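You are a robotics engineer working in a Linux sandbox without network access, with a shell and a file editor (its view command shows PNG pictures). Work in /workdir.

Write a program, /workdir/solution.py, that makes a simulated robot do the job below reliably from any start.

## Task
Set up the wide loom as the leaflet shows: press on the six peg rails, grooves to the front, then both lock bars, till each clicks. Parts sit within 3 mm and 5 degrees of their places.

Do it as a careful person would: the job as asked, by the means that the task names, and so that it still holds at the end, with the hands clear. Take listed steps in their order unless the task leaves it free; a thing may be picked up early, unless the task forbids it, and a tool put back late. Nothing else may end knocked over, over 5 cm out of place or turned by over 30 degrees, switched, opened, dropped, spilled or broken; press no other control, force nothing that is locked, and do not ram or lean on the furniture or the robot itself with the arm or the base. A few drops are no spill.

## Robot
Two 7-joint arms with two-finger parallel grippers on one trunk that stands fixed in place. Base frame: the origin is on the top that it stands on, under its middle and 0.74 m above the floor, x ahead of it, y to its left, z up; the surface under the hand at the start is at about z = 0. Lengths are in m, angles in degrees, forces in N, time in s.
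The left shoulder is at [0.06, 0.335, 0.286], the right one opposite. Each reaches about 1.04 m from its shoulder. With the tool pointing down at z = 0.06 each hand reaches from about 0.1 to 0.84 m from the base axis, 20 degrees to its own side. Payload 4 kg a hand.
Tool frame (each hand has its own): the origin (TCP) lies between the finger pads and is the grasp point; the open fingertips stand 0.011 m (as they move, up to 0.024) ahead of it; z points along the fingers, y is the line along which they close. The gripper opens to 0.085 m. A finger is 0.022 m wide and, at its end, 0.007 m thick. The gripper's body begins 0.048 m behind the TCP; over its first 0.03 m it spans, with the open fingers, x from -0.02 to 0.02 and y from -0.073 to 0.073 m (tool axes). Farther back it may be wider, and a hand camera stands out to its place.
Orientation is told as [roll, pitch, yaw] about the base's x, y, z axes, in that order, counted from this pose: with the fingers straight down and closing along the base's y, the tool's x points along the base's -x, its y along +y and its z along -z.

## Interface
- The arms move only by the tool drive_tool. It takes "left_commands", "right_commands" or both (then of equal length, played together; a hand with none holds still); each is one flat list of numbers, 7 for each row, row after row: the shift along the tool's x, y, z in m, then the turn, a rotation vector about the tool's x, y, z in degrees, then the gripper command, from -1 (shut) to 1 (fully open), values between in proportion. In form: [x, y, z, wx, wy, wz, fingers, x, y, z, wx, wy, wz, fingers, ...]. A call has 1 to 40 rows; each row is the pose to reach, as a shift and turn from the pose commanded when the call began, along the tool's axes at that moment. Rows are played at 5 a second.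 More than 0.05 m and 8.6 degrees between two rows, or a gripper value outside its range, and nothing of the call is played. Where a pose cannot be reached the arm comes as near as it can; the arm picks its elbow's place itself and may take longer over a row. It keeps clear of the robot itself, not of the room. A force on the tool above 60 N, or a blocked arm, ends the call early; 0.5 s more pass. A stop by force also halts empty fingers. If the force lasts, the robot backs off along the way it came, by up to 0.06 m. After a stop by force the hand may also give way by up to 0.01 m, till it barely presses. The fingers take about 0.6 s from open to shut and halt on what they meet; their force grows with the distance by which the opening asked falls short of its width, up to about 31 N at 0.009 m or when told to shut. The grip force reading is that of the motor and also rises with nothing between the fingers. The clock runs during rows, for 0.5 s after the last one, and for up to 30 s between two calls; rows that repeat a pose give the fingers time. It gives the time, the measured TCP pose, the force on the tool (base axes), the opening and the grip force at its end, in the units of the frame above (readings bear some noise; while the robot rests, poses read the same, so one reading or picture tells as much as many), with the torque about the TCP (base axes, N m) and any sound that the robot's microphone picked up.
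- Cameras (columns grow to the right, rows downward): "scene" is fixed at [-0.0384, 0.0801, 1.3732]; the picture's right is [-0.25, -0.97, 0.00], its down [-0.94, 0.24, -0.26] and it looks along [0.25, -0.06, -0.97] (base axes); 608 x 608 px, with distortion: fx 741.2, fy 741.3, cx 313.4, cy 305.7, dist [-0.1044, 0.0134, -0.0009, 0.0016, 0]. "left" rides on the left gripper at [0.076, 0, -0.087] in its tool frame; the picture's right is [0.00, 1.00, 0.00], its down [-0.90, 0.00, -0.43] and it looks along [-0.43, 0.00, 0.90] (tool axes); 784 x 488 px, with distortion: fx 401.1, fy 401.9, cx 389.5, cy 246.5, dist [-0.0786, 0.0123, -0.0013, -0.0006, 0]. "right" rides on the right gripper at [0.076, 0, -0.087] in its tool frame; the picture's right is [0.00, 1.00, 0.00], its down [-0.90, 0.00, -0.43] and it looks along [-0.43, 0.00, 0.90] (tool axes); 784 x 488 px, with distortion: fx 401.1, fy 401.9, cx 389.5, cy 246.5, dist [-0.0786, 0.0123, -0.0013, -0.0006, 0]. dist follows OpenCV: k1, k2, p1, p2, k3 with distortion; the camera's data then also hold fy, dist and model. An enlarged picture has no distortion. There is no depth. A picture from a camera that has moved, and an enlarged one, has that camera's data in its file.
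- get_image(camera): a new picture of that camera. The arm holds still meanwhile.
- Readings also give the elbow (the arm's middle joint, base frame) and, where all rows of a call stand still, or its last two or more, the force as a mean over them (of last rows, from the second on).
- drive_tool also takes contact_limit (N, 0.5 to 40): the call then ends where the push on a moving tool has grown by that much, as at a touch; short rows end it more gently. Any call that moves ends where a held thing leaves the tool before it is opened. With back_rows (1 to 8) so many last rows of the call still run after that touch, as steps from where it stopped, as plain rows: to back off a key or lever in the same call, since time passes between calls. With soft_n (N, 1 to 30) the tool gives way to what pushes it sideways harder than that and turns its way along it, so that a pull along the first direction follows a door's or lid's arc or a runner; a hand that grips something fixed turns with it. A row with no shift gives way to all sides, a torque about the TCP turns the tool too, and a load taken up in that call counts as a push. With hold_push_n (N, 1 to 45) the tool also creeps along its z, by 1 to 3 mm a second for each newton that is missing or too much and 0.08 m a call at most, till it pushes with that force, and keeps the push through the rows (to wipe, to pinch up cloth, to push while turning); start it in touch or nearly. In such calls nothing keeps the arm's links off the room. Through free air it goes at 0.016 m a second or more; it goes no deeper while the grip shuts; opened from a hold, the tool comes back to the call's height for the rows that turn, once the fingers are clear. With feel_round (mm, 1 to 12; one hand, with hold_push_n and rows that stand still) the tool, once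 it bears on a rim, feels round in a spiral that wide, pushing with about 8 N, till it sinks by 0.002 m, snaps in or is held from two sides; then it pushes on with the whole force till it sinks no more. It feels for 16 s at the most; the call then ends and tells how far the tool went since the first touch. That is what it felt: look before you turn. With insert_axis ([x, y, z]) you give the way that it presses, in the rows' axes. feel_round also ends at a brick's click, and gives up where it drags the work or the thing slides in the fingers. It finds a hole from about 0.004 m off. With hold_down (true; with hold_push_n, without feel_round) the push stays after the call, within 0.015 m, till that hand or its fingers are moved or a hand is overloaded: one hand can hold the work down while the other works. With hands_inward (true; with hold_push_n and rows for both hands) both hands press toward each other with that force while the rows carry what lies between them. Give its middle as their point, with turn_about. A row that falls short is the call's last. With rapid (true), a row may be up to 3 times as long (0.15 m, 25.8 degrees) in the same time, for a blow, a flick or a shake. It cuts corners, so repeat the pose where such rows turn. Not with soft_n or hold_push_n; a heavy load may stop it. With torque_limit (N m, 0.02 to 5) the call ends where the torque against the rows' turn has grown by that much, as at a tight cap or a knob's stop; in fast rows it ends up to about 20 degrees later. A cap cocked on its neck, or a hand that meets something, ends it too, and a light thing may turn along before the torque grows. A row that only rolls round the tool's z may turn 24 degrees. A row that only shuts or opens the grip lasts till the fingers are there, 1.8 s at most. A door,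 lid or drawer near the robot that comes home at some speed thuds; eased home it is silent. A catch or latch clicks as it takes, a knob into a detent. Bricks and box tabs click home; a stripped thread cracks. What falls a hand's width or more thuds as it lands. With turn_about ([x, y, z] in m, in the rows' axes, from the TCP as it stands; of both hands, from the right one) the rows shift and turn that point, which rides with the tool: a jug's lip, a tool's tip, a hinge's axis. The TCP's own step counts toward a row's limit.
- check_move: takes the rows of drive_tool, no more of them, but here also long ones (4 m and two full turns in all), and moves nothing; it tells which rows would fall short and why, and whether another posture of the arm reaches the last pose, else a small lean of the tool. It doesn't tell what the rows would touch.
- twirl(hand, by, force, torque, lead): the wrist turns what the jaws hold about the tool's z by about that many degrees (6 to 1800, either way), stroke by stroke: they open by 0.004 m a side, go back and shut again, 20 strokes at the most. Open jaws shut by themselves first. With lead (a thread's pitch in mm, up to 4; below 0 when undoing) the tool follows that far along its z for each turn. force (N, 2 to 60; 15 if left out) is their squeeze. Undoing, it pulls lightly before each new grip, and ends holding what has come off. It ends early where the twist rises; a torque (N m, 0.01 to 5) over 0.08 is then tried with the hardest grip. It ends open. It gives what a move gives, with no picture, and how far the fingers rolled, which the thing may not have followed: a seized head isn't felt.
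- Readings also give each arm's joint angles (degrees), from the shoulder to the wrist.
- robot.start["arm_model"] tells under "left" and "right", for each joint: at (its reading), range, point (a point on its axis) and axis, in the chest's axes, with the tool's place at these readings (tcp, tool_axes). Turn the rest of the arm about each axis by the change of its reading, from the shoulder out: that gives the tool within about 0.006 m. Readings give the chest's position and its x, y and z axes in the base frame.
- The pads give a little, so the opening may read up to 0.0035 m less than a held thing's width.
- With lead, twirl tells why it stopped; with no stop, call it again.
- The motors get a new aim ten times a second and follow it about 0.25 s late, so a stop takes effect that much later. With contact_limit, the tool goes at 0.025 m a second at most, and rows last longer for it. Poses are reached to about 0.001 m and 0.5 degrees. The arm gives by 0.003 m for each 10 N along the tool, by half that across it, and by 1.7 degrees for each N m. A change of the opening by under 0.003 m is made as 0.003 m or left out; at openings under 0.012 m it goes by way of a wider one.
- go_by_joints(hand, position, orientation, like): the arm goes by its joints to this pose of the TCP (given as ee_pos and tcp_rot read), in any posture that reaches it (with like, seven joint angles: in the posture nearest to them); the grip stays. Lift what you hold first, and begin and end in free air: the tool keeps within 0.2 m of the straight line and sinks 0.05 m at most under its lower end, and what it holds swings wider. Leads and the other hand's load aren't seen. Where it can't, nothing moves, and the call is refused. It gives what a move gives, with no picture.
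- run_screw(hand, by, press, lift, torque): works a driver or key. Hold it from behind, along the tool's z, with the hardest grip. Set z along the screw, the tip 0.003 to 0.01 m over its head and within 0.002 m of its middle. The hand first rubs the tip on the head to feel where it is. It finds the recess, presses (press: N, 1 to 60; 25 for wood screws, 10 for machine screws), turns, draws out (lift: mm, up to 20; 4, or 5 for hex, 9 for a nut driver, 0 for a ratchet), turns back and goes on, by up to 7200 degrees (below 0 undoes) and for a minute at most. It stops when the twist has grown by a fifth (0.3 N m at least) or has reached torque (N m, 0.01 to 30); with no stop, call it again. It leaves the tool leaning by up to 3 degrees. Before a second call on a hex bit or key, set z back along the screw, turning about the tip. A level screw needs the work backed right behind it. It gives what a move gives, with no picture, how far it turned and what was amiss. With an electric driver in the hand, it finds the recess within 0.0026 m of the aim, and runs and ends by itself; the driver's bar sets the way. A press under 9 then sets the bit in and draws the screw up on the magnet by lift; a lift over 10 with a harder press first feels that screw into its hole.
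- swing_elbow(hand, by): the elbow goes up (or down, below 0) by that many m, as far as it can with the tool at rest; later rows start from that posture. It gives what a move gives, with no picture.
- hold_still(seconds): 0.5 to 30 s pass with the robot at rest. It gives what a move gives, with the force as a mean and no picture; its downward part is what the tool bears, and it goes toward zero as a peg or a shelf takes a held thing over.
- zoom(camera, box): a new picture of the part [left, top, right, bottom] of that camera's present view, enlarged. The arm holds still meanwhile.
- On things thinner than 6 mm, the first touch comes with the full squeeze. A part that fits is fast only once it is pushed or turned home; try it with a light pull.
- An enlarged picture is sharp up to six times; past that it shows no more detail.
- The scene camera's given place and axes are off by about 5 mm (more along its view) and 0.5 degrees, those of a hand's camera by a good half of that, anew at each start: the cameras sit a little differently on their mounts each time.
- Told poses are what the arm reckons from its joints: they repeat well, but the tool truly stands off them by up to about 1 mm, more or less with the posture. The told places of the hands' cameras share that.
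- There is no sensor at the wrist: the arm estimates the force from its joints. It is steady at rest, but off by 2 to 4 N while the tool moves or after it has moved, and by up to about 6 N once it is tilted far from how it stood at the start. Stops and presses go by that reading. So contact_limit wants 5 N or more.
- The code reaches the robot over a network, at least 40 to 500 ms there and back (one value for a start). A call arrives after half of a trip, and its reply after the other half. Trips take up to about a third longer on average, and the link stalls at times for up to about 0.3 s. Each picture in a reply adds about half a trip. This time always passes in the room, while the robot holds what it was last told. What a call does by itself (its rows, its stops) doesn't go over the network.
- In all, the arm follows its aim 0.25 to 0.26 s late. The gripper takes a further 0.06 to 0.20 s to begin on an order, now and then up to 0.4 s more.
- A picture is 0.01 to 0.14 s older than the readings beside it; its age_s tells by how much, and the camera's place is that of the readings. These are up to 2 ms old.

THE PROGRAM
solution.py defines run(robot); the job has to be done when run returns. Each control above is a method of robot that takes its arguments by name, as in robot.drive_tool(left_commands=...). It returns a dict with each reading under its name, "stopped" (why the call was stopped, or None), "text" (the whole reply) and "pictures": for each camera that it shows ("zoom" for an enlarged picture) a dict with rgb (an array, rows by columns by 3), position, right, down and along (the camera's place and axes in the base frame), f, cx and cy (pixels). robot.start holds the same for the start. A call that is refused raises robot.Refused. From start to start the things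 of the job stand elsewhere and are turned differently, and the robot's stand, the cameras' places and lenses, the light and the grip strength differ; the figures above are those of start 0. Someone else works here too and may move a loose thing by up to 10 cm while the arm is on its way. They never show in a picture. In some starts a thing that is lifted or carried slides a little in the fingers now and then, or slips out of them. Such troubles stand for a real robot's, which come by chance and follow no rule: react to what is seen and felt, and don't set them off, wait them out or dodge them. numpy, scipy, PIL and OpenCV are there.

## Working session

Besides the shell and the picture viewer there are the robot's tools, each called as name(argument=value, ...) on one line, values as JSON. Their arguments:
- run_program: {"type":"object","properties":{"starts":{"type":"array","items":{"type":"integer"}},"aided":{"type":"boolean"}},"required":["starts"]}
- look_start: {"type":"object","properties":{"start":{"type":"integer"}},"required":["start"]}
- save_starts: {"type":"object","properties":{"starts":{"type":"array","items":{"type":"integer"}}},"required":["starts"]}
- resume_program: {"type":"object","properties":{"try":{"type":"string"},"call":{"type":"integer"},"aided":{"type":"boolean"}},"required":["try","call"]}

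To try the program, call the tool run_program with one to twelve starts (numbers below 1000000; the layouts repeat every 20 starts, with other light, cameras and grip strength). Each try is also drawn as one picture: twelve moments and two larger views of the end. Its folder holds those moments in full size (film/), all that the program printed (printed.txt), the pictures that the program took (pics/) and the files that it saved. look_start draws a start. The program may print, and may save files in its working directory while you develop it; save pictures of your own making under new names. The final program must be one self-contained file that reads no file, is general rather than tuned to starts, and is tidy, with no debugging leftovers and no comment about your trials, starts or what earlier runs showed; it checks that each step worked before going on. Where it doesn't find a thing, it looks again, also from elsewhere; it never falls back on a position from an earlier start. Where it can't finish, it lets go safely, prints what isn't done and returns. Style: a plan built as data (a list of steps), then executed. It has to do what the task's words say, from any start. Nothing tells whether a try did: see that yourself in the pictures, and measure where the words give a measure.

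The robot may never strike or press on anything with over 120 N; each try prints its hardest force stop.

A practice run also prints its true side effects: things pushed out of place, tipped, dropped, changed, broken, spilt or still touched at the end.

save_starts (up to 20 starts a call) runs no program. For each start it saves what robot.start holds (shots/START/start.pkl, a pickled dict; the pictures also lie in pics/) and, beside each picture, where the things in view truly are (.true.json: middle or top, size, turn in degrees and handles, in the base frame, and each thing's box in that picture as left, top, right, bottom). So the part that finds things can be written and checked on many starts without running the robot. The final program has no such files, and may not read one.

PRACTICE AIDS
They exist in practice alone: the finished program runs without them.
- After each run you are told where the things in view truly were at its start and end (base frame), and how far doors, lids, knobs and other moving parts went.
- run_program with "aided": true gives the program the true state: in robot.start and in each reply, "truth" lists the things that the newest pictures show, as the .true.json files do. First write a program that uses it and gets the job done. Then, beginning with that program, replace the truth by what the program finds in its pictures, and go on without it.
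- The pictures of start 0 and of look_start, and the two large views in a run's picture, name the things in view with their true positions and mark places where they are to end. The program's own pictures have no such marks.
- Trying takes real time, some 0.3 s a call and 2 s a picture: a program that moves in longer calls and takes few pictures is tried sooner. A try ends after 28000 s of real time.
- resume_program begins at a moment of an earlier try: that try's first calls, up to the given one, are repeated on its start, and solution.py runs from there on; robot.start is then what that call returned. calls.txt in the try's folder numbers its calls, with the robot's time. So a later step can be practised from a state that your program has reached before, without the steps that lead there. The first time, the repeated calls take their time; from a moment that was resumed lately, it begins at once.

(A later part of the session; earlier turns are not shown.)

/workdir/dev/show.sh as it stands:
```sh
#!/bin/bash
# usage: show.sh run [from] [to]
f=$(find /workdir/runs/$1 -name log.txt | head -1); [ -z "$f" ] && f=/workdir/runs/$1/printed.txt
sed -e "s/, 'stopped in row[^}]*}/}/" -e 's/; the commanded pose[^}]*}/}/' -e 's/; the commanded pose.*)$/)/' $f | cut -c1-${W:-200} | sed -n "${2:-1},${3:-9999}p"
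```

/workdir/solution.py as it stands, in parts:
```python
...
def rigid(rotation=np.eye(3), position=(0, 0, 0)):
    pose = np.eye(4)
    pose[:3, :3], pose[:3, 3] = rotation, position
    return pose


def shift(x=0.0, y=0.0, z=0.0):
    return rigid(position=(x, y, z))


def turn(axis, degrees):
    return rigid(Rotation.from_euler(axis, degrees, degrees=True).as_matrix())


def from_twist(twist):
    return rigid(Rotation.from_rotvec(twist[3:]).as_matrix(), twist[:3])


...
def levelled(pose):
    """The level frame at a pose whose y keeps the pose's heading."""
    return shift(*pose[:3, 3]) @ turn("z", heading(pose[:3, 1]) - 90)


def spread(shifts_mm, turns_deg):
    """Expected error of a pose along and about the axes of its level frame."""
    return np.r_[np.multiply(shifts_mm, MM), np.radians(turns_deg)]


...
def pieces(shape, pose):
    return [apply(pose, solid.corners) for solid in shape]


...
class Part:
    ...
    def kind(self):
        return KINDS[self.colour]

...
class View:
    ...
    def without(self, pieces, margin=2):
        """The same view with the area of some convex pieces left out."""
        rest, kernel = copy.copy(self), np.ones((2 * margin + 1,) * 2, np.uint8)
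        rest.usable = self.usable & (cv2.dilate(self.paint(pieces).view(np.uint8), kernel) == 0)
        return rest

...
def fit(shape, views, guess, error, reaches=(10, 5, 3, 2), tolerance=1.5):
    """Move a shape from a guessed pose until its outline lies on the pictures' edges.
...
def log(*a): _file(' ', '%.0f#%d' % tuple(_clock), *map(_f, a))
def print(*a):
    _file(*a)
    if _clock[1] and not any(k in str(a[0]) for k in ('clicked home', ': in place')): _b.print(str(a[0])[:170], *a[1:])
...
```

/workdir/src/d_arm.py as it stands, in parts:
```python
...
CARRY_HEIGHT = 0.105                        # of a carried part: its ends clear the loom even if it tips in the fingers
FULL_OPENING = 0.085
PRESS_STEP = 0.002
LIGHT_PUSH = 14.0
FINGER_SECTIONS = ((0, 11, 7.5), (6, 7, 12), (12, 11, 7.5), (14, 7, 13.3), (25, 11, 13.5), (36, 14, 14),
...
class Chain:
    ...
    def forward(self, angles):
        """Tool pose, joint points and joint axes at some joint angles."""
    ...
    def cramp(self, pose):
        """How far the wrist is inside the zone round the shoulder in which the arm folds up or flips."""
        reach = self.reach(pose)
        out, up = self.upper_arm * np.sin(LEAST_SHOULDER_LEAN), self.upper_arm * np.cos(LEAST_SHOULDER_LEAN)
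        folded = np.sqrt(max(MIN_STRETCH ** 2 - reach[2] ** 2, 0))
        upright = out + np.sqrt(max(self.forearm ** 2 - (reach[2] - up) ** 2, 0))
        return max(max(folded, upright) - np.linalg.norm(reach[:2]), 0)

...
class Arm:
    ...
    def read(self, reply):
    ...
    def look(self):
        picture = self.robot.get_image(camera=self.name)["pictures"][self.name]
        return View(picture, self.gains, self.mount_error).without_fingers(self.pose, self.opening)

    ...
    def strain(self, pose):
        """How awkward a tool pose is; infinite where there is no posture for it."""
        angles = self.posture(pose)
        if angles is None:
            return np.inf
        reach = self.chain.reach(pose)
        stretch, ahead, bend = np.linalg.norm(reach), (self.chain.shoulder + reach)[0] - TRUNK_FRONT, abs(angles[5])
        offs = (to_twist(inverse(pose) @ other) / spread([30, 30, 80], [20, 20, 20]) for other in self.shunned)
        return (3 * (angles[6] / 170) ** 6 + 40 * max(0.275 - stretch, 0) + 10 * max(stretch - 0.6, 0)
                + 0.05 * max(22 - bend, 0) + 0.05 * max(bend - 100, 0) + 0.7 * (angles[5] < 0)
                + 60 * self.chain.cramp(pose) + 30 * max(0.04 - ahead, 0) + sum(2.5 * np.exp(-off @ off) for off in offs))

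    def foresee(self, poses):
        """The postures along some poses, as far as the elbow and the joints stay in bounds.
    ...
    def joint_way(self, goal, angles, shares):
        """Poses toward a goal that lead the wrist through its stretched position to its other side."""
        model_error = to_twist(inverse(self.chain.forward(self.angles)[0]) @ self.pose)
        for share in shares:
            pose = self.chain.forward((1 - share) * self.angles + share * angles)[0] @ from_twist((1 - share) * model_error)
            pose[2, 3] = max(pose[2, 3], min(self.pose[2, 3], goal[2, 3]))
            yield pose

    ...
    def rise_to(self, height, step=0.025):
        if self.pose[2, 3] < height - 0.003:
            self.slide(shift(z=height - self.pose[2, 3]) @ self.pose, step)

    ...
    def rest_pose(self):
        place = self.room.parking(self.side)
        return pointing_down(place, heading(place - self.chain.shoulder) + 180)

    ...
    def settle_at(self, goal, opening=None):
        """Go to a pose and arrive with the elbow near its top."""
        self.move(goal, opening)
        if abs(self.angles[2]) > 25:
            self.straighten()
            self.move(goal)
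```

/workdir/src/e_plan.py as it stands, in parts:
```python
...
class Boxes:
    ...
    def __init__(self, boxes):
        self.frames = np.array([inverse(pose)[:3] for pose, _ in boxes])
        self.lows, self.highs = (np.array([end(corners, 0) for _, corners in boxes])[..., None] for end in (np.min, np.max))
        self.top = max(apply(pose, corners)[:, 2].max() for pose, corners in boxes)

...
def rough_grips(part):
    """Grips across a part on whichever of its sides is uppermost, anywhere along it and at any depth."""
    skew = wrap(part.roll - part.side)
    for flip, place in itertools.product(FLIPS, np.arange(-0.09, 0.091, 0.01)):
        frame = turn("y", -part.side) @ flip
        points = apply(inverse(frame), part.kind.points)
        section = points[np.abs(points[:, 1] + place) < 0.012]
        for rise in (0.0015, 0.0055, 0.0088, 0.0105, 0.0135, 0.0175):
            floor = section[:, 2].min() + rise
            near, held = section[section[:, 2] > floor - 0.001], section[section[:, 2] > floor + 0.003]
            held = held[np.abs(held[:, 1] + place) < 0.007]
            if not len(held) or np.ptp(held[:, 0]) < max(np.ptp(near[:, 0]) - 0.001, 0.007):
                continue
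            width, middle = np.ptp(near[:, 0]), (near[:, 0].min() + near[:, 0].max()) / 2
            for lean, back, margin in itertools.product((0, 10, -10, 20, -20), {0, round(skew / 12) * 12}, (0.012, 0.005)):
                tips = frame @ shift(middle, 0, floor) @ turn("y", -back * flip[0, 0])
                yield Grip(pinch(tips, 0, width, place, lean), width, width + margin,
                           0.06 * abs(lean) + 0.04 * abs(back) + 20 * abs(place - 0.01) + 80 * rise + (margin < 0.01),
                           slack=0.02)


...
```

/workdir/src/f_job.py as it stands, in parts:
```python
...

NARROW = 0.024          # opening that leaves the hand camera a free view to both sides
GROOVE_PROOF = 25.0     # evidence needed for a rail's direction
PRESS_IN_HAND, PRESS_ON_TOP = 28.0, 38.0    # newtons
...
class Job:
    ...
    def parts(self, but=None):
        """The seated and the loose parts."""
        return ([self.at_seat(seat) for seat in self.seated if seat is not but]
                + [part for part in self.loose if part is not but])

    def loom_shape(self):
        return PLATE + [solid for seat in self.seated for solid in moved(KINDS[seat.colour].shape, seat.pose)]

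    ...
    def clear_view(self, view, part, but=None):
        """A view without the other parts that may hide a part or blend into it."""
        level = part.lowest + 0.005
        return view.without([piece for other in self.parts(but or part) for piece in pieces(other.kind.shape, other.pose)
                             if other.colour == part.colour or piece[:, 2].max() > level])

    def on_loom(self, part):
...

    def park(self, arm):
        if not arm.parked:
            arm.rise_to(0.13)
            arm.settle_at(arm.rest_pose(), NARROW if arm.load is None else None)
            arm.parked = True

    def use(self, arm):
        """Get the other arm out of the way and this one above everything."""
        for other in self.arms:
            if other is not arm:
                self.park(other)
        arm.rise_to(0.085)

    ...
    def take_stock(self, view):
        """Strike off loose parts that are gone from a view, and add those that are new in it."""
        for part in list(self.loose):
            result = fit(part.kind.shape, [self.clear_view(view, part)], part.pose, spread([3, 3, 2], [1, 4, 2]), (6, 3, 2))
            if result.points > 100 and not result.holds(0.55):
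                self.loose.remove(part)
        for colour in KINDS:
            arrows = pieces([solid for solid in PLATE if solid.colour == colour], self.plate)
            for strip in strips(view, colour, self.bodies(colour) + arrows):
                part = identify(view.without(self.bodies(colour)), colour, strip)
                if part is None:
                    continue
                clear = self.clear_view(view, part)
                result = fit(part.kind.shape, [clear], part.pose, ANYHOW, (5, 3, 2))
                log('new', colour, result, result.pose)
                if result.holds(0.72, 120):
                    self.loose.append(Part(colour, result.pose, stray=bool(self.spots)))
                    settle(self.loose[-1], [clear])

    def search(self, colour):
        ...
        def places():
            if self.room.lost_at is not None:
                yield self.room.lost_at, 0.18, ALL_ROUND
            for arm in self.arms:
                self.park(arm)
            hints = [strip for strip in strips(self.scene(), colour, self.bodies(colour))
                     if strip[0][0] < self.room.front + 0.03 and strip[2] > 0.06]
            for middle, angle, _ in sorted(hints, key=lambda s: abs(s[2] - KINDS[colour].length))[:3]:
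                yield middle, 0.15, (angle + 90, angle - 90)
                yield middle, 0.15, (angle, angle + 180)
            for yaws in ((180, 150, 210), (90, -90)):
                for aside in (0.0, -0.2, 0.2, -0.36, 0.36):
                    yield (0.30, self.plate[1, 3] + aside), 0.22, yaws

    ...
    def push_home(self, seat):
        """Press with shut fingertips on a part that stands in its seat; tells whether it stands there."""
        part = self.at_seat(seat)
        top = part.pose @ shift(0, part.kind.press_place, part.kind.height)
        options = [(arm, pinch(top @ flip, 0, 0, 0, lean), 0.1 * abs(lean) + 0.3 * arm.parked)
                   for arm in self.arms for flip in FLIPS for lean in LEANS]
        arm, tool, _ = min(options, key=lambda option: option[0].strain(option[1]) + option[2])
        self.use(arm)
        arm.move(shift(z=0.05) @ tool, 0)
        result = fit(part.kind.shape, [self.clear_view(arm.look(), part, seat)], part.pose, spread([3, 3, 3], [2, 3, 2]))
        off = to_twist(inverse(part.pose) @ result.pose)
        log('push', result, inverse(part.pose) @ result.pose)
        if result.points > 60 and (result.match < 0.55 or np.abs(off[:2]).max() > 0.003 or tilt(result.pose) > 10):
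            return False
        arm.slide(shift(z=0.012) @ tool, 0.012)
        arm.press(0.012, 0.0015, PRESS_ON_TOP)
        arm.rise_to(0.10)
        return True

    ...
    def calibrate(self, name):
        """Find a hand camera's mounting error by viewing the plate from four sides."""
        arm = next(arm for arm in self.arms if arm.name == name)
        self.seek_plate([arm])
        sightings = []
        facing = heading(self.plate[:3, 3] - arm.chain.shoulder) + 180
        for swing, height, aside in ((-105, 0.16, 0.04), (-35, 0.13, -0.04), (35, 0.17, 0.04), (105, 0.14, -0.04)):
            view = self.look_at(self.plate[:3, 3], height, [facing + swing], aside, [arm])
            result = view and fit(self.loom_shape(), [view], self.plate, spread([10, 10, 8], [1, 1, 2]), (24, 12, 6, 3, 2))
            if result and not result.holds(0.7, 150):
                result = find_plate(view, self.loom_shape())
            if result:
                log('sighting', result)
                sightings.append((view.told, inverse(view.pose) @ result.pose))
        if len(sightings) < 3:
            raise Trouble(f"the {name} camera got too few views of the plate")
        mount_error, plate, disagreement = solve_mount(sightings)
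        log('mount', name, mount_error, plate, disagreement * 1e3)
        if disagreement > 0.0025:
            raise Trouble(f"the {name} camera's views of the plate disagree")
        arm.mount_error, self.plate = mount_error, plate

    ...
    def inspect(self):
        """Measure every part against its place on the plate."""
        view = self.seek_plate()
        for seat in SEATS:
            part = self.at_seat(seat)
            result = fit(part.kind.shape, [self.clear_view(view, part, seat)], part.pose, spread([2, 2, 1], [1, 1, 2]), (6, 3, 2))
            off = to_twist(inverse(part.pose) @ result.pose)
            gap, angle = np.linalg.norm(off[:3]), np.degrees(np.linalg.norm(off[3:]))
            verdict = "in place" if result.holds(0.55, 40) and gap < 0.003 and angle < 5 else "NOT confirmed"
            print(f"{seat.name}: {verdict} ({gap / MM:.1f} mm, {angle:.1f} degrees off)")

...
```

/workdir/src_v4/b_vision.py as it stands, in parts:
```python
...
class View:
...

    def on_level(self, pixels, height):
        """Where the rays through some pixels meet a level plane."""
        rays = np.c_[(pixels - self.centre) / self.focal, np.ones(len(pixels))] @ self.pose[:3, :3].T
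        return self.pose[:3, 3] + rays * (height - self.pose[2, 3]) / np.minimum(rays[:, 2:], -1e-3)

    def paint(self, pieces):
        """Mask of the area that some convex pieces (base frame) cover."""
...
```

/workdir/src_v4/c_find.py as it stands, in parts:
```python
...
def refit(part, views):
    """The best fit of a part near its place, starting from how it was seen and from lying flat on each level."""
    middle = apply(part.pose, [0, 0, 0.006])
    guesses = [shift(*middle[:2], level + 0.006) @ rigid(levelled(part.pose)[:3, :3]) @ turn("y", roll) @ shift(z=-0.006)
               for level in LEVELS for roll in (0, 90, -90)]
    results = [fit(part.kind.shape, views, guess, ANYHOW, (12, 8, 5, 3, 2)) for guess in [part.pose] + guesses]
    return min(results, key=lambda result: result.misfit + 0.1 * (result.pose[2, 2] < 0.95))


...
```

```bash
cd /workdir && cat dev/weak.py; W=170 dev/show.sh 024_start24 | grep -n -B28 -A14 "did not click" | cut -c1-180
```

```text
PRESS_IN_HAND = 6.0
_secure = Job.secure
def _sec(job, seats):
    if len(seats) == 6: job.room.clicks -= 1
    _secure(job, seats)
    job.room.clicks = len(job.seated)
PLAN[:] = [(n, _sec if a is _secure else a, *r) for n, a, *r in PLAN]
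77-  262#130 pick right [m1.00 q0.19 n309] <-2.5 0.5 0.0|y0.1 p0.0 r0.0> <0.0 18.0 25.3|y-90.0 p0.0 r180.0> 0.012 0 0.9023
78-  268#133 grip 0.0122 [-0.0001, -0.0003, -0.0002] [-0.1, 0.4, 2.1]
79-  272#136 load [m0.89 q0.36 n282] <-0.8 0.0 -2.0|y0.2 p0.5 r-0.0> 0.0122
80-  272#136 plate [m0.89 q0.45 n755] <240.1 76.8 16.0|y-100.8 p0.0 r-0.1>
81-  272#136 line up 2.55 <2.3 0.1 87.3|y0.2 p0.4 r-0.1>
82-  277#138 load [m0.91 q0.41 n278] <0.3 0.2 1.2|y-0.1 p0.1 r0.0> 0.0122
83-  277#138 plate [m0.82 q0.69 n906] <240.3 76.7 16.1|y-100.8 p-0.0 r-0.1>
84-  277#138 line up 0.61 <-0.2 0.6 11.0|y0.1 p0.2 r0.3>
85-  282#140 press -0.2 [-1.4, 0.2, 2.6] 1
86-  285#141 press -0.1 [-0.6, -0.6, 6.4] 1
87-  288#142 press 0 [-1.0, -2.0, 10.8] 1
88-  291#145 load [m0.91 q0.35 n279] <0.1 -0.2 1.1|y-0.0 p-0.2 r0.0> 0.0122
89-  291#145 plate [m0.81 q0.71 n909] <240.2 76.8 16.0|y-100.8 p0.0 r-0.1>
90-  291#145 line up 0.32 <0.0 0.3 9.4|y0.0 p-0.1 r0.1>
91-  297#147 press -1.3 [-0.9, 0.3, 5.2] 1
92-  300#148 press -1.2 [-1.0, -1.2, 9.1] 1
93-  307#154 push [m0.95 q0.23 n237] <-0.0 -0.5 2.2|y0.0 p-0.6 r-0.5>
94-  314#157 press -0.9 [0.0, -0.2, 3.0] 1
95-  317#158 press -0.7 [0.7, -0.6, 7.0] 1
96-  320#159 press -0.5 [0.0, -0.6, 10.6] 1
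97-  323#160 press -0.2 [0.9, -0.6, 12.9] 1
98-  326#161 press 0.2 [0.3, -1.8, 17.0] 1
99-  327#162 press 0.3 [0.4, -1.5, 20.5] 1
100-  329#163 press 0.3 [-0.2, -3.2, 24.8] 1
101-  330#164 press 0.3 [-0.3, -3.7, 28.6] 1
102-  331#165 press 0.4 [-0.9, -4.8, 32.8] 1
103-  332#166 press 0.4 [-1.3, -6.0, 36.9] 1
104-  334#167 press 0.4 [-1.6, -7.1, 40.9] 1
105:press on the pink rail in lane 3: the pink rail in lane 3 did not click
106-  338#171 plate [m0.82 q0.59 n760] <240.2 76.7 16.1|y-100.8 p-0.0 r0.0>
107-  338#171 new pink [m1.00 q0.04 n231] <243.3 91.4 17.7|y-100.8 p0.2 r0.7>
108-  349#176 examining [m0.90 q0.37 n370] <2.6 0.0 0.8|y-0.2 p-0.3 r-0.0>
109-  352#178 examining [m0.82 q0.54 n735] <-0.3 -0.1 0.3|y0.2 p0.3 r0.9>
110-  352#178 examined pink 2 144 <242.6 88.9 16.0|y-100.8 p0.0 r0.0>
111-  367#184 pick right [m0.99 q0.27 n314] <-2.4 -0.8 0.1|y0.0 p-0.0 r0.0> <0.0 18.0 25.3|y-90.0 p0.0 r180.0> 0.012 0 0.4771
112-  372#187 grip 0.0122 [0.0003, -0.0003, 0.0005] [0.2, -0.6, 1.5]
113-  375#190 load [m0.91 q0.30 n278] <-0.4 0.4 -1.2|y0.2 p0.6 r-0.0> 0.0122
114-  375#190 plate [m0.88 q0.45 n749] <240.2 76.8 16.2|y-100.8 p0.0 r-0.1>
115-  375#190 line up 1.74 <-1.0 0.1 87.4|y0.5 p0.5 r0.1>
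116-  380#192 load [m0.89 q0.46 n282] <-0.6 0.1 1.0|y-0.1 p0.2 r-0.0> 0.0122
117-  380#192 plate [m0.83 q0.68 n919] <240.3 76.7 16.0|y-100.8 p-0.0 r-0.1>
118-  380#192 line up 0.7 <0.5 0.5 11.7|y-0.1 p0.7 r0.1>
119-  386#194 press -0.1 [1.1, 0.5, 3.0] 1
```

```bash
cd /workdir && cat > final.sh <<'EOF'
#!/bin/bash
cd /workdir; cat src/a_geometry.py src/b_vision.py src/c_find.py src/d_arm.py src/e_plan.py src/f_job.py | grep -v "^ *log(" > solution.py; python3 -c "import solution"
EOF
chmod +x final.sh; ./final.sh; grep -n "log(" solution.py; awk 'length > 120 {print FILENAME": "FNR": "length}' src/*.py; python3 -m pyflakes solution.py 2>&1 | head; wc solution.py
```

```text
src/c_find.py: 71: 121
src/d_arm.py: 169: 122
src/d_arm.py: 245: 124
src/e_plan.py: 34: 124
src/e_plan.py: 95: 123
src/f_job.py: 56: 121
src/f_job.py: 149: 124
src/f_job.py: 453: 121
src/f_job.py: 473: 123
src/f_job.py: 548: 130
python3.13: No module named pyflakes
 1665  9937 82406 solution.py
```

```bash
cd /workdir && cp -r src src_v5 && python3 - <<'EOF'
import re
def sub(path, a, b):
    s = open(path).read(); assert s.count(a) == 1, (path, a, s.count(a)); open(path, 'w').write(s.replace(a, b))
C,D,P,J = ['src/'+n for n in ('c_find.py','d_arm.py','e_plan.py','f_job.py')]
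sub(C, '''    guesses = [shift(*middle[:2], level + 0.006) @ rigid(levelled(part.pose)[:3, :3]) @ turn("y", roll) @ shift(z=-0.006)
''', '''    bearing = rigid(levelled(part.pose)[:3, :3])
    guesses = [shift(*middle[:2], level + 0.006) @ bearing @ turn("y", roll) @ shift(z=-0.006)
''')
sub(D, '''                + 60 * self.chain.cramp(pose) + 30 * max(0.04 - ahead, 0) + sum(2.5 * np.exp(-off @ off) for off in offs))
''', '''                + 60 * self.chain.cramp(pose) + 30 * max(0.04 - ahead, 0)
                + sum(2.5 * np.exp(-off @ off) for off in offs))
''')
sub(D, '''            pose = self.chain.forward((1 - share) * self.angles + share * angles)[0] @ from_twist((1 - share) * model_error)
''', '''            between = (1 - share) * self.angles + share * angles
            pose = self.chain.forward(between)[0] @ from_twist((1 - share) * model_error)
''')
sub(P, '''        self.lows, self.highs = (np.array([end(corners, 0) for _, corners in boxes])[..., None] for end in (np.min, np.max))
''', '''        self.lows = np.array([corners.min(0) for _, corners in boxes])[..., None]
        self.highs = np.array([corners.max(0) for _, corners in boxes])[..., None]
''')
sub(P, '''            for lean, back, margin in itertools.product((0, 10, -10, 20, -20), {0, round(skew / 12) * 12}, (0.012, 0.005)):
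''', '''            for lean, back, margin in itertools.product(
                    (0, 10, -10, 20, -20), {0, round(skew / 12) * 12}, (0.012, 0.005)):
''')
sub(J, '''        return view.without([piece for other in self.parts(but or part) for piece in pieces(other.kind.shape, other.pose)
''', '''        return view.without([piece for other in self.parts(but or part)
                             for piece in pieces(other.kind.shape, other.pose)
''')
sub(J, '''            result = fit(part.kind.shape, [self.clear_view(view, part)], part.pose, spread([3, 3, 2], [1, 4, 2]), (6, 3, 2))
''', '''            clear = self.clear_view(view, part)
            result = fit(part.kind.shape, [clear], part.pose, spread([3, 3, 2], [1, 4, 2]), (6, 3, 2))
''')
sub(J, '''        result = fit(part.kind.shape, [self.clear_view(arm.look(), part, seat)], part.pose, spread([3, 3, 3], [2, 3, 2]))
''', '''        clear = self.clear_view(arm.look(), part, seat)
        result = fit(part.kind.shape, [clear], part.pose, spread([3, 3, 3], [2, 3, 2]))
''')
sub(J, '''            result = view and fit(self.loom_shape(), [view], self.plate, spread([10, 10, 8], [1, 1, 2]), (24, 12, 6, 3, 2))
''', '''            result = view and fit(self.loom_shape(), [view], self.plate,
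                                  spread([10, 10, 8], [1, 1, 2]), (24, 12, 6, 3, 2))
''')
sub(J, '''            result = fit(part.kind.shape, [self.clear_view(view, part, seat)], part.pose, spread([2, 2, 1], [1, 1, 2]), (6, 3, 2))
''', '''            clear = self.clear_view(view, part, seat)
            result = fit(part.kind.shape, [clear], part.pose, spread([2, 2, 1], [1, 1, 2]), (6, 3, 2))
''')
EOF
./final.sh; awk 'length > 120 {print FILENAME": "FNR": "length}' solution.py
python3 - <<'EOF'
import ast, re
s = open('/workdir/solution.py').read(); t = ast.parse(s)
names = set()
for n in ast.walk(t):
    if isinstance(n, (ast.FunctionDef, ast.ClassDef)): names.add(n.name)
    elif isinstance(n, ast.Name) and isinstance(n.ctx, ast.Store): names.add(n.id)
    elif isinstance(n, ast.Attribute) and isinstance(n.ctx, ast.Store): names.add(n.attr)
    elif isinstance(n, ast.alias): names.add(n.asname or n.name)
    elif isinstance(n, ast.arg): names.add(n.arg)
print([n for n in names if len(re.findall(r'\b'+n+r'\b', s)) < 2])
for f in ast.walk(t):
    if isinstance(f, ast.FunctionDef):
        st = {n.id for n in ast.walk(f) if isinstance(n, ast.Name) and isinstance(n.ctx, ast.Store)} | {a.arg for a in f.args.args}
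        ld = {n.id for n in ast.walk(f) if isinstance(n, ast.Name) and isinstance(n.ctx, ast.Load)}
        if st - ld - {'_'}: print(f.name, st - ld - {'_'})
EOF
```

```text
['on_level', 'run']
park {'self'}
```

```bash
cd /workdir && python3 - <<'EOF'
def sub(path, a, b, n=1):
    s = open(path).read(); assert s.count(a) == n, (path, a, s.count(a)); open(path, 'w').write(s.replace(a, b))
B,C,D,P,J = ['src/'+n for n in ('b_vision.py','c_find.py','d_arm.py','e_plan.py','f_job.py')]
sub(B, '''    def on_level(self, pixels, height):
        """Where the rays through some pixels meet a level plane."""
        rays = np.c_[(pixels - self.centre) / self.focal, np.ones(len(pixels))] @ self.pose[:3, :3].T
        return self.pose[:3, 3] + rays * (height - self.pose[2, 3]) / np.minimum(rays[:, 2:], -1e-3)

''', '')
sub(J, '''    def park(self, arm):
        if not arm.parked:
            arm.rise_to(0.13)
            arm.settle_at(arm.rest_pose(), NARROW if arm.load is None else None)
            arm.parked = True

''', '')
sub(J, 'self.park(other)', 'other.park()')
sub(J, 'self.park(arm)', 'arm.park()', 2)
sub(J, '''NARROW = 0.024          # opening that leaves the hand camera a free view to both sides
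''', '')
sub(D, '''FULL_OPENING = 0.085
''', '''FULL_OPENING = 0.085
NARROW = 0.024                              # opening that leaves the hand camera a free view to both sides
''')
open(D, 'a').write('''
    def park(self):
        if not self.parked:
            self.rise_to(0.13)
            self.settle_at(self.rest_pose(), NARROW if self.load is None else None)
            self.parked = True
''')
EOF
grep -n "park" dev/*.py | head; ./final.sh; cp solution.py final_v1.py; md5sum solution.py
```

```text
dev/exp_ik.py:7:    job.park(right)
dev/sol_ctx3.py:651:        self.parked = False
dev/sol_ctx3.py:684:        self.parked = False
dev/sol_ctx3.py:856:            taking = at_start + arm.strain(start) + 0.2 * arm.parked + 0.5 * np.linalg.norm(arm.chain.reach(start))
dev/sol_ctx3.py:917:    def park(self, arm):
dev/sol_ctx3.py:918:        if arm.parked:
dev/sol_ctx3.py:925:        arm.parked = True
dev/sol_ctx3.py:931:                self.park(other)
dev/sol_ctx3.py:944:            options.append((30 * extra + 0.3 * arm.parked + 0.003 * turning
dev/sol_ctx3.py:1021:                self.park(arm)
0f42879f1580121823efabb8130b77fc  solution.py
```

run_program(starts=[101,103,110,115,117,126])

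```text
start 101: the program ran to its end; ended at 535 s after 282 calls; force stops 0; side effects: none; picture: runs/025_start101/film.png
truly, at the start (base frame, m): wide loom plate middle [0.228, 0.022, 0.017], turned -93.0 degrees; pink peg rail middle [0.242, 0.227, 0.019], turned -101.0 degrees; blue peg rail middle [0.266, 0.355, 0.019], turned -101.0 degrees; pink peg rail middle [0.282, -0.264, 0.019], turned -85.0 degrees; blue peg rail middle [0.254, 0.291, 0.019], turned -101.0 degrees; pink peg rail middle [0.276, -0.199, 0.019], turned -85.0 degrees; blue peg rail middle [0.287, -0.329, 0.019], turned -85.0 degrees; purple lock bar middle [0.385, 0.266, 0.021], turned -101.0 degrees; purple lock bar middle [0.414, -0.253, 0.021], turned -85.0 degrees; wide loom leaflet middle [0.567, 0.001, 0.133], turned -91.0 degrees; right rail board middle [0.31, -0.262, 0.004], turned -85.0 degrees; left rail board middle [0.282, 0.286, 0.004], turned -101.0 degrees; yellow tie-dyed t-shirt middle [0.256, 0.571, 0.034], its own corners (two of the hem, then the upper outer ends) [[0.335, 0.579, 0.002], [0.264, 0.568, 0.001], [0.207, 0.669, 0.001], [0.31, 0.495, 0.001]], the middle of its top edge [0.168, 0.595, 0.008], 20% lying open
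truly, at the end (base frame, m): wide loom plate middle [0.229, 0.022, 0.017], turned -93.0 degrees; pink peg rail middle [0.233, 0.097, 0.027], turned -93.0 degrees; blue peg rail middle [0.231, 0.067, 0.027], turned -93.0 degrees; pink peg rail middle [0.227, -0.023, 0.027], turned -93.0 degrees; blue peg rail middle [0.228, 0.007, 0.027], turned -93.0 degrees; pink peg rail middle [0.23, 0.037, 0.027], turned -93.0 degrees; blue peg rail middle [0.225, -0.053, 0.027], turned -93.0 degrees; purple lock bar middle [0.146, 0.026, 0.033], turned -93.0 degrees; purple lock bar middle [0.312, 0.018, 0.033], turned -93.0 degrees; yellow tie-dyed t-shirt middle [0.256, 0.571, 0.034], its own corners (two of the hem, then the upper outer ends) [[0.335, 0.579, 0.002], [0.264, 0.568, 0.001], [0.207, 0.669, 0.001], [0.31, 0.495, 0.001]], the middle of its top edge [0.168, 0.595, 0.008], 20% lying open; right rail board middle [0.31, -0.262, 0.004], turned -85.0 degrees; left rail board middle [0.282, 0.286, 0.004], turned -101.0 degrees
pink rail in lane 1: clicked home
pink rail in lane 3: clicked home
pink rail in lane 5: clicked home
blue rail in lane 2: clicked home
blue rail in lane 4: clicked home
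blue rail in lane 6: clicked home
front lock bar: clicked home
back lock bar: clicked home
pink rail in lane 1: in place (0.1 mm, 0.0 degrees off)
blue rail in lane 2: in place (0.2 mm, 0.3 degrees off)
pink rail in lane 3: in place (0.1 mm, 0.1 degrees off)
blue rail in lane 4: in place (0.3 mm, 0.4 degrees off)
pink rail in lane 5: in place (0.1 mm, 0.1 degrees off)
blue rail in lane 6: in place (0.1 mm, 0.2 degrees off)
front lock bar: in place (0.2 mm, 0.4 degrees off)
back lock bar: in place (0.2 mm, 0.6 degrees off)
The loom is set up.

start 103: the program ran to its end; ended at 595 s after 282 calls; force stops 0; side effects: none; picture: runs/025_start103/film.png
truly, at the start (base frame, m): wide loom plate middle [0.274, 0.019, 0.017], turned -96.0 degrees; pink peg rail middle [0.267, 0.208, 0.019], turned -88.0 degrees; blue peg rail middle [0.263, 0.338, 0.019], turned -88.0 degrees; pink peg rail middle [0.274, -0.25, 0.019], turned -90.0 degrees; blue peg rail middle [0.265, 0.273, 0.019], turned -88.0 degrees; pink peg rail middle [0.274, -0.185, 0.019], turned -90.0 degrees; blue peg rail middle [0.274, -0.315, 0.019], turned -90.0 degrees; purple lock bar middle [0.398, 0.277, 0.021], turned -88.0 degrees; purple lock bar middle [0.407, -0.25, 0.021], turned -90.0 degrees; wide loom leaflet middle [0.557, 0.062, 0.133], turned -90.0 degrees; left rail board middle [0.293, 0.274, 0.004], turned -88.0 degrees; right rail board middle [0.302, -0.25, 0.004], turned -90.0 degrees
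truly, at the end (base frame, m): wide loom plate middle [0.275, 0.019, 0.017], turned -96.0 degrees; pink peg rail middle [0.283, 0.094, 0.027], turned -96.0 degrees; blue peg rail middle [0.28, 0.064, 0.027], turned -97.0 degrees; pink peg rail middle [0.27, -0.026, 0.027], turned -96.0 degrees; blue peg rail middle [0.273, 0.004, 0.027], turned -96.0 degrees; pink peg rail middle [0.276, 0.034, 0.027], turned -97.0 degrees; blue peg rail middle [0.266, -0.055, 0.027], turned -96.0 degrees; purple lock bar middle [0.192, 0.028, 0.033], turned -96.0 degrees; purple lock bar middle [0.357, 0.01, 0.033], turned -96.0 degrees; yellow tie-dyed t-shirt middle [0.256, 0.571, 0.034], its own corners (two of the hem, then the upper outer ends) [[0.335, 0.579, 0.002], [0.264, 0.568, 0.001], [0.207, 0.669, 0.001], [0.31, 0.495, 0.001]], the middle of its top edge [0.168, 0.595, 0.008], 20% lying open; right rail board middle [0.302, -0.25, 0.004], turned -90.0 degrees
pink rail in lane 1: clicked home
pink rail in lane 3: clicked home
pink rail in lane 5: clicked home
blue rail in lane 2: clicked home
blue rail in lane 4: clicked home
blue rail in lane 6: clicked home
front lock bar: clicked home
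back lock bar: clicked home
pink rail in lane 1: in place (0.1 mm, 0.0 degrees off)
blue rail in lane 2: in place (0.1 mm, 0.1 degrees off)
pink rail in lane 3: in place (0.1 mm, 0.3 degrees off)
blue rail in lane 4: in place (0.3 mm, 0.3 degrees off)
pink rail in lane 5: in place (0.1 mm, 0.1 degrees off)
blue rail in lane 6: in place (0.1 mm, 0.1 degrees off)
front lock bar: in place (0.2 mm, 0.2 degrees off)
back lock bar: in place (0.2 mm, 0.6 degrees off)
The loom is set up.

start 110: the program ran to its end; ended at 583 s after 294 calls; force stops 0; side effects: none; picture: runs/025_start110/film.png
truly, at the start (base frame, m): wide loom plate middle [0.213, 0.077, 0.017], turned -85.0 degrees; pink peg rail middle [0.27, 0.27, 0.019], turned -83.0 degrees; blue peg rail middle [0.254, 0.399, 0.019], turned -83.0 degrees; pink peg rail middle [0.269, -0.22, 0.019], turned -91.0 degrees; blue peg rail middle [0.262, 0.335, 0.019], turned -83.0 degrees; pink peg rail middle [0.27, -0.155, 0.019], turned -91.0 degrees; blue peg rail middle [0.268, -0.285, 0.019], turned -91.0 degrees; purple lock bar middle [0.394, 0.351, 0.021], turned -83.0 degrees; purple lock bar middle [0.402, -0.222, 0.021], turned -91.0 degrees; wide loom leaflet middle [0.55, 0.01, 0.133], turned -91.0 degrees; right rail board middle [0.297, -0.221, 0.004], turned -91.0 degrees; left rail board middle [0.29, 0.338, 0.004], turned -83.0 degrees; yellow tie-dyed t-shirt middle [0.256, 0.621, 0.034], its own corners (two of the hem, then the upper outer ends) [[0.336, 0.629, 0.002], [0.264, 0.618, 0.001], [0.207, 0.719, 0.001], [0.311, 0.545, 0.001]], the middle of its top edge [0.168, 0.645, 0.008], 20% lying open
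truly, at the end (base frame, m): wide loom plate middle [0.214, 0.077, 0.017], turned -85.0 degrees; pink peg rail middle [0.213, 0.091, 0.027], turned -85.0 degrees; blue peg rail middle [0.21, 0.121, 0.027], turned -85.0 degrees; pink peg rail middle [0.218, 0.032, 0.027], turned -85.0 degrees; blue peg rail middle [0.216, 0.062, 0.027], turned -85.0 degrees; pink peg rail middle [0.207, 0.151, 0.027], turned -85.0 degrees; blue peg rail middle [0.221, 0.002, 0.027], turned -85.0 degrees; purple lock bar middle [0.297, 0.084, 0.033], turned -85.0 degrees; purple lock bar middle [0.131, 0.069, 0.033], turned -85.0 degrees; yellow tie-dyed t-shirt middle [0.256, 0.621, 0.034], its own corners (two of the hem, then the upper outer ends) [[0.336, 0.629, 0.002], [0.264, 0.618, 0.001], [0.207, 0.719, 0.001], [0.311, 0.545, 0.001]], the middle of its top edge [0.168, 0.645, 0.008], 20% lying open; right rail board middle [0.297, -0.221, 0.004], turned -91.0 degrees; left rail board middle [0.29, 0.338, 0.004], turned -83.0 degrees
pink rail in lane 1: clicked home
pink rail in lane 3: clicked home
pink rail in lane 5: clicked home
blue rail in lane 2: clicked home
blue rail in lane 4: clicked home
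blue rail in lane 6: clicked home
front lock bar: clicked home
press on the back lock bar: the purple part slipped out of the fingers
back lock bar: clicked home
pink rail in lane 1: in place (0.2 mm, 0.1 degrees off)
blue rail in lane 2: in place (0.3 mm, 0.2 degrees off)
pink rail in lane 3: in place (0.3 mm, 0.2 degrees off)
blue rail in lane 4: in place (0.2 mm, 0.2 degrees off)
pink rail in lane 5: in place (0.2 mm, 0.2 degrees off)
blue rail in lane 6: in place (0.1 mm, 0.1 degrees off)
front lock bar: in place (0.1 mm, 0.6 degrees off)
back lock bar: in place (0.2 mm, 0.7 degrees off)
The loom is set up.

start 115: the program ran to its end; ended at 618 s after 327 calls; force stops 0; side effects: none; picture: runs/025_start115/film.png
truly, at the start (base frame, m): wide loom plate middle [0.371, 0.173, 0.017], turned 97.0 degrees; pink peg rail middle [0.33, 0.364, 0.019], turned -87.0 degrees; blue peg rail middle [0.323, 0.494, 0.019], turned -87.0 degrees; pink peg rail middle [0.317, -0.08, 0.019], turned -90.0 degrees; blue peg rail middle [0.326, 0.429, 0.019], turned -87.0 degrees; pink peg rail middle [0.317, -0.015, 0.019], turned -90.0 degrees; blue peg rail middle [0.317, -0.145, 0.019], turned -90.0 degrees; purple lock bar middle [0.459, 0.436, 0.021], turned -87.0 degrees; purple lock bar middle [0.45, -0.08, 0.021], turned -90.0 degrees; left rail board middle [0.354, 0.43, 0.004], turned -87.0 degrees; yellow tie-dyed t-shirt middle [0.306, 0.721, 0.034], its own corners (two of the hem, then the upper outer ends) [[0.386, 0.729, 0.002], [0.314, 0.718, 0.001], [0.257, 0.819, 0.001], [0.361, 0.645, 0.001]], the middle of its top edge [0.218, 0.745, 0.008], 20% lying open; right rail board middle [0.345, -0.08, 0.004], turned -90.0 degrees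; wide loom leaflet middle [0.616, 0.175, 0.133], turned -89.0 degrees
truly, at the end (base frame, m): wide loom plate middle [0.371, 0.173, 0.017], turned 97.0 degrees; pink peg rail middle [0.366, 0.218, 0.027], turned 97.0 degrees; blue peg rail middle [0.362, 0.248, 0.027], turned 97.0 degrees; pink peg rail middle [0.38, 0.099, 0.027], turned 97.0 degrees; blue peg rail middle [0.369, 0.188, 0.027], turned 97.0 degrees; pink peg rail middle [0.373, 0.159, 0.027], turned 97.0 degrees; blue peg rail middle [0.376, 0.129, 0.027], turned 97.0 degrees; purple lock bar middle [0.454, 0.183, 0.033], turned 97.0 degrees; purple lock bar middle [0.289, 0.164, 0.033], turned -83.0 degrees; yellow tie-dyed t-shirt middle [0.306, 0.721, 0.034], its own corners (two of the hem, then the upper outer ends) [[0.386, 0.729, 0.002], [0.314, 0.718, 0.001], [0.257, 0.819, 0.001], [0.361, 0.645, 0.001]], the middle of its top edge [0.218, 0.745, 0.008], 20% lying open; left rail board middle [0.354, 0.43, 0.004], turned -87.0 degrees; right rail board middle [0.345, -0.08, 0.004], turned -90.0 degrees
pink rail in lane 1: clicked home
pink rail in lane 3: clicked home
pink rail in lane 5: clicked home
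press on the blue rail in lane 2: the blue part slipped out of the fingers
blue rail in lane 2: clicked home
blue rail in lane 4: clicked home
blue rail in lane 6: clicked home
front lock bar: clicked home
back lock bar: clicked home
pink rail in lane 1: in place (0.4 mm, 0.3 degrees off)
blue rail in lane 2: in place (0.4 mm, 0.5 degrees off)
pink rail in lane 3: in place (0.3 mm, 0.1 degrees off)
blue rail in lane 4: in place (0.3 mm, 0.1 degrees off)
pink rail in lane 5: in place (0.2 mm, 0.2 degrees off)
blue rail in lane 6: in place (0.2 mm, 0.1 degrees off)
front lock bar: in place (0.2 mm, 0.0 degrees off)
back lock bar: in place (0.3 mm, 0.4 degrees off)
The loom is set up.

start 117: the program ran to its end; ended at 503 s after 269 calls; force stops 0; side effects: none; picture: runs/025_start117/film.png
truly, at the start (base frame, m): wide loom plate middle [0.26, -0.024, 0.017], turned 167.0 degrees; pink peg rail middle [0.313, 0.174, 0.019], turned -89.0 degrees; blue peg rail middle [0.311, 0.304, 0.019], turned -89.0 degrees; pink peg rail middle [0.327, -0.285, 0.019], turned -92.0 degrees; blue peg rail middle [0.312, 0.239, 0.019], turned -89.0 degrees; pink peg rail middle [0.33, -0.22, 0.019], turned -92.0 degrees; blue peg rail middle [0.325, -0.35, 0.019], turned -92.0 degrees; purple lock bar middle [0.445, 0.241, 0.021], turned -89.0 degrees; purple lock bar middle [0.46, -0.29, 0.021], turned -92.0 degrees; wide loom leaflet middle [0.605, -0.01, 0.133], turned -89.0 degrees; right rail board middle [0.355, -0.286, 0.004], turned -92.0 degrees; left rail board middle [0.34, 0.24, 0.004], turned -89.0 degrees
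truly, at the end (base frame, m): wide loom plate middle [0.26, -0.025, 0.017], turned 167.0 degrees; pink peg rail middle [0.216, -0.015, 0.027], turned 167.0 degrees; blue peg rail middle [0.187, -0.008, 0.027], turned 167.0 degrees; pink peg rail middle [0.333, -0.042, 0.027], turned 167.0 degrees; blue peg rail middle [0.245, -0.022, 0.027], turned 167.0 degrees; pink peg rail middle [0.274, -0.029, 0.027], turned 167.0 degrees; blue peg rail middle [0.304, -0.035, 0.027], turned 167.0 degrees; purple lock bar middle [0.278, 0.056, 0.033], turned -13.0 degrees; purple lock bar middle [0.241, -0.106, 0.033], turned -13.0 degrees; yellow tie-dyed t-shirt middle [0.306, 0.521, 0.034], its own corners (two of the hem, then the upper outer ends) [[0.385, 0.529, 0.002], [0.314, 0.518, 0.001], [0.257, 0.619, 0.001], [0.36, 0.445, 0.001]], the middle of its top edge [0.218, 0.545, 0.008], 20% lying open; right rail board middle [0.355, -0.286, 0.004], turned -92.0 degrees
pink rail in lane 1: clicked home
pink rail in lane 3: clicked home
pink rail in lane 5: clicked home
blue rail in lane 2: clicked home
blue rail in lane 4: clicked home
blue rail in lane 6: clicked home
front lock bar: clicked home
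back lock bar: clicked home
pink rail in lane 1: in place (0.1 mm, 0.3 degrees off)
blue rail in lane 2: in place (0.2 mm, 0.3 degrees off)
pink rail in lane 3: in place (0.1 mm, 0.2 degrees off)
blue rail in lane 4: in place (0.1 mm, 0.1 degrees off)
pink rail in lane 5: in place (0.3 mm, 0.5 degrees off)
blue rail in lane 6: in place (0.1 mm, 0.2 degrees off)
front lock bar: in place (0.1 mm, 0.7 degrees off)
back lock bar: in place (0.1 mm, 0.3 degrees off)
The loom is set up.

start 126: the program ran to its end; ended at 897 s after 479 calls; force stops 0; side effects: none; picture: runs/025_start126/film.png
truly, at the start (base frame, m): wide loom plate middle [0.297, 0.219, 0.017], turned -2.0 degrees; pink peg rail middle [0.304, 0.4, 0.019], turned -83.0 degrees; blue peg rail middle [0.289, 0.529, 0.019], turned -83.0 degrees; pink peg rail middle [0.327, -0.023, 0.019], turned -85.0 degrees; blue peg rail middle [0.296, 0.464, 0.019], turned -83.0 degrees; pink peg rail middle [0.322, 0.041, 0.019], turned -85.0 degrees; blue peg rail middle [0.332, -0.088, 0.019], turned -85.0 degrees; purple lock bar middle [0.428, 0.48, 0.021], turned -83.0 degrees; purple lock bar middle [0.459, -0.013, 0.021], turned -85.0 degrees; right rail board middle [0.355, -0.021, 0.004], turned -85.0 degrees; left rail board middle [0.324, 0.468, 0.004], turned -83.0 degrees; yellow tie-dyed t-shirt middle [0.306, 0.771, 0.034], its own corners (two of the hem, then the upper outer ends) [[0.386, 0.779, 0.002], [0.314, 0.768, 0.001], [0.257, 0.869, 0.001], [0.361, 0.695, 0.001]], the middle of its top edge [0.218, 0.795, 0.008], 20% lying open; wide loom leaflet middle [0.62, 0.225, 0.133], turned -90.0 degrees
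truly, at the end (base frame, m): wide loom plate middle [0.298, 0.218, 0.017], turned -2.0 degrees; pink peg rail middle [0.343, 0.216, 0.027], turned -2.0 degrees; blue peg rail middle [0.313, 0.217, 0.027], turned -2.0 degrees; pink peg rail middle [0.283, 0.218, 0.027], turned -2.0 degrees; blue peg rail middle [0.373, 0.215, 0.027], turned -2.0 degrees; pink peg rail middle [0.223, 0.221, 0.027], turned -2.0 degrees; blue peg rail middle [0.253, 0.22, 0.027], turned -2.0 degrees; purple lock bar middle [0.301, 0.301, 0.033], turned 178.0 degrees; purple lock bar middle [0.295, 0.135, 0.033], turned -2.0 degrees; yellow tie-dyed t-shirt middle [0.306, 0.771, 0.034], its own corners (two of the hem, then the upper outer ends) [[0.386, 0.779, 0.002], [0.314, 0.768, 0.001], [0.257, 0.869, 0.001], [0.361, 0.695, 0.001]], the middle of its top edge [0.218, 0.795, 0.008], 20% lying open; left rail board middle [0.324, 0.468, 0.004], turned -83.0 degrees; right rail board middle [0.355, -0.021, 0.004], turned -85.0 degrees
calibrate the left camera: the left camera got too few views of the plate
calibrate the left camera: the left camera got too few views of the plate
calibrate the left camera: the left camera got too few views of the plate
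press on the pink rail in lane 1: the pink part slipped out of the fingers
standing up a pink part
pink rail in lane 1: clicked home
pink rail in lane 3: clicked home
press on the pink rail in lane 5: the pink part slipped out of the fingers
moving a pink part to a better place
press on the pink rail in lane 5: the fingers met something on the way down
moving a pink part to a better place
pink rail in lane 5: clicked home
press on the blue rail in lane 2: a blue part is no longer where it was
blue rail in lane 2: clicked home
blue rail in lane 4: clicked home
press on the blue rail in lane 6: the blue part slipped out of the fingers
standing up a blue part
blue rail in lane 6: clicked home
front lock bar: clicked home
back lock bar: clicked home
pink rail in lane 1: in place (0.2 mm, 0.4 degrees off)
blue rail in lane 2: in place (0.3 mm, 0.2 degrees off)
pink rail in lane 3: in place (0.2 mm, 0.1 degrees off)
blue rail in lane 4: in place (0.4 mm, 0.2 degrees off)
pink rail in lane 5: in place (0.2 mm, 0.2 degrees off)
blue rail in lane 6: in place (0.3 mm, 0.2 degrees off)
front lock bar: in place (0.2 mm, 0.3 degrees off)
back lock bar: in place (0.4 mm, 0.7 degrees off)
The loom is set up.
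```

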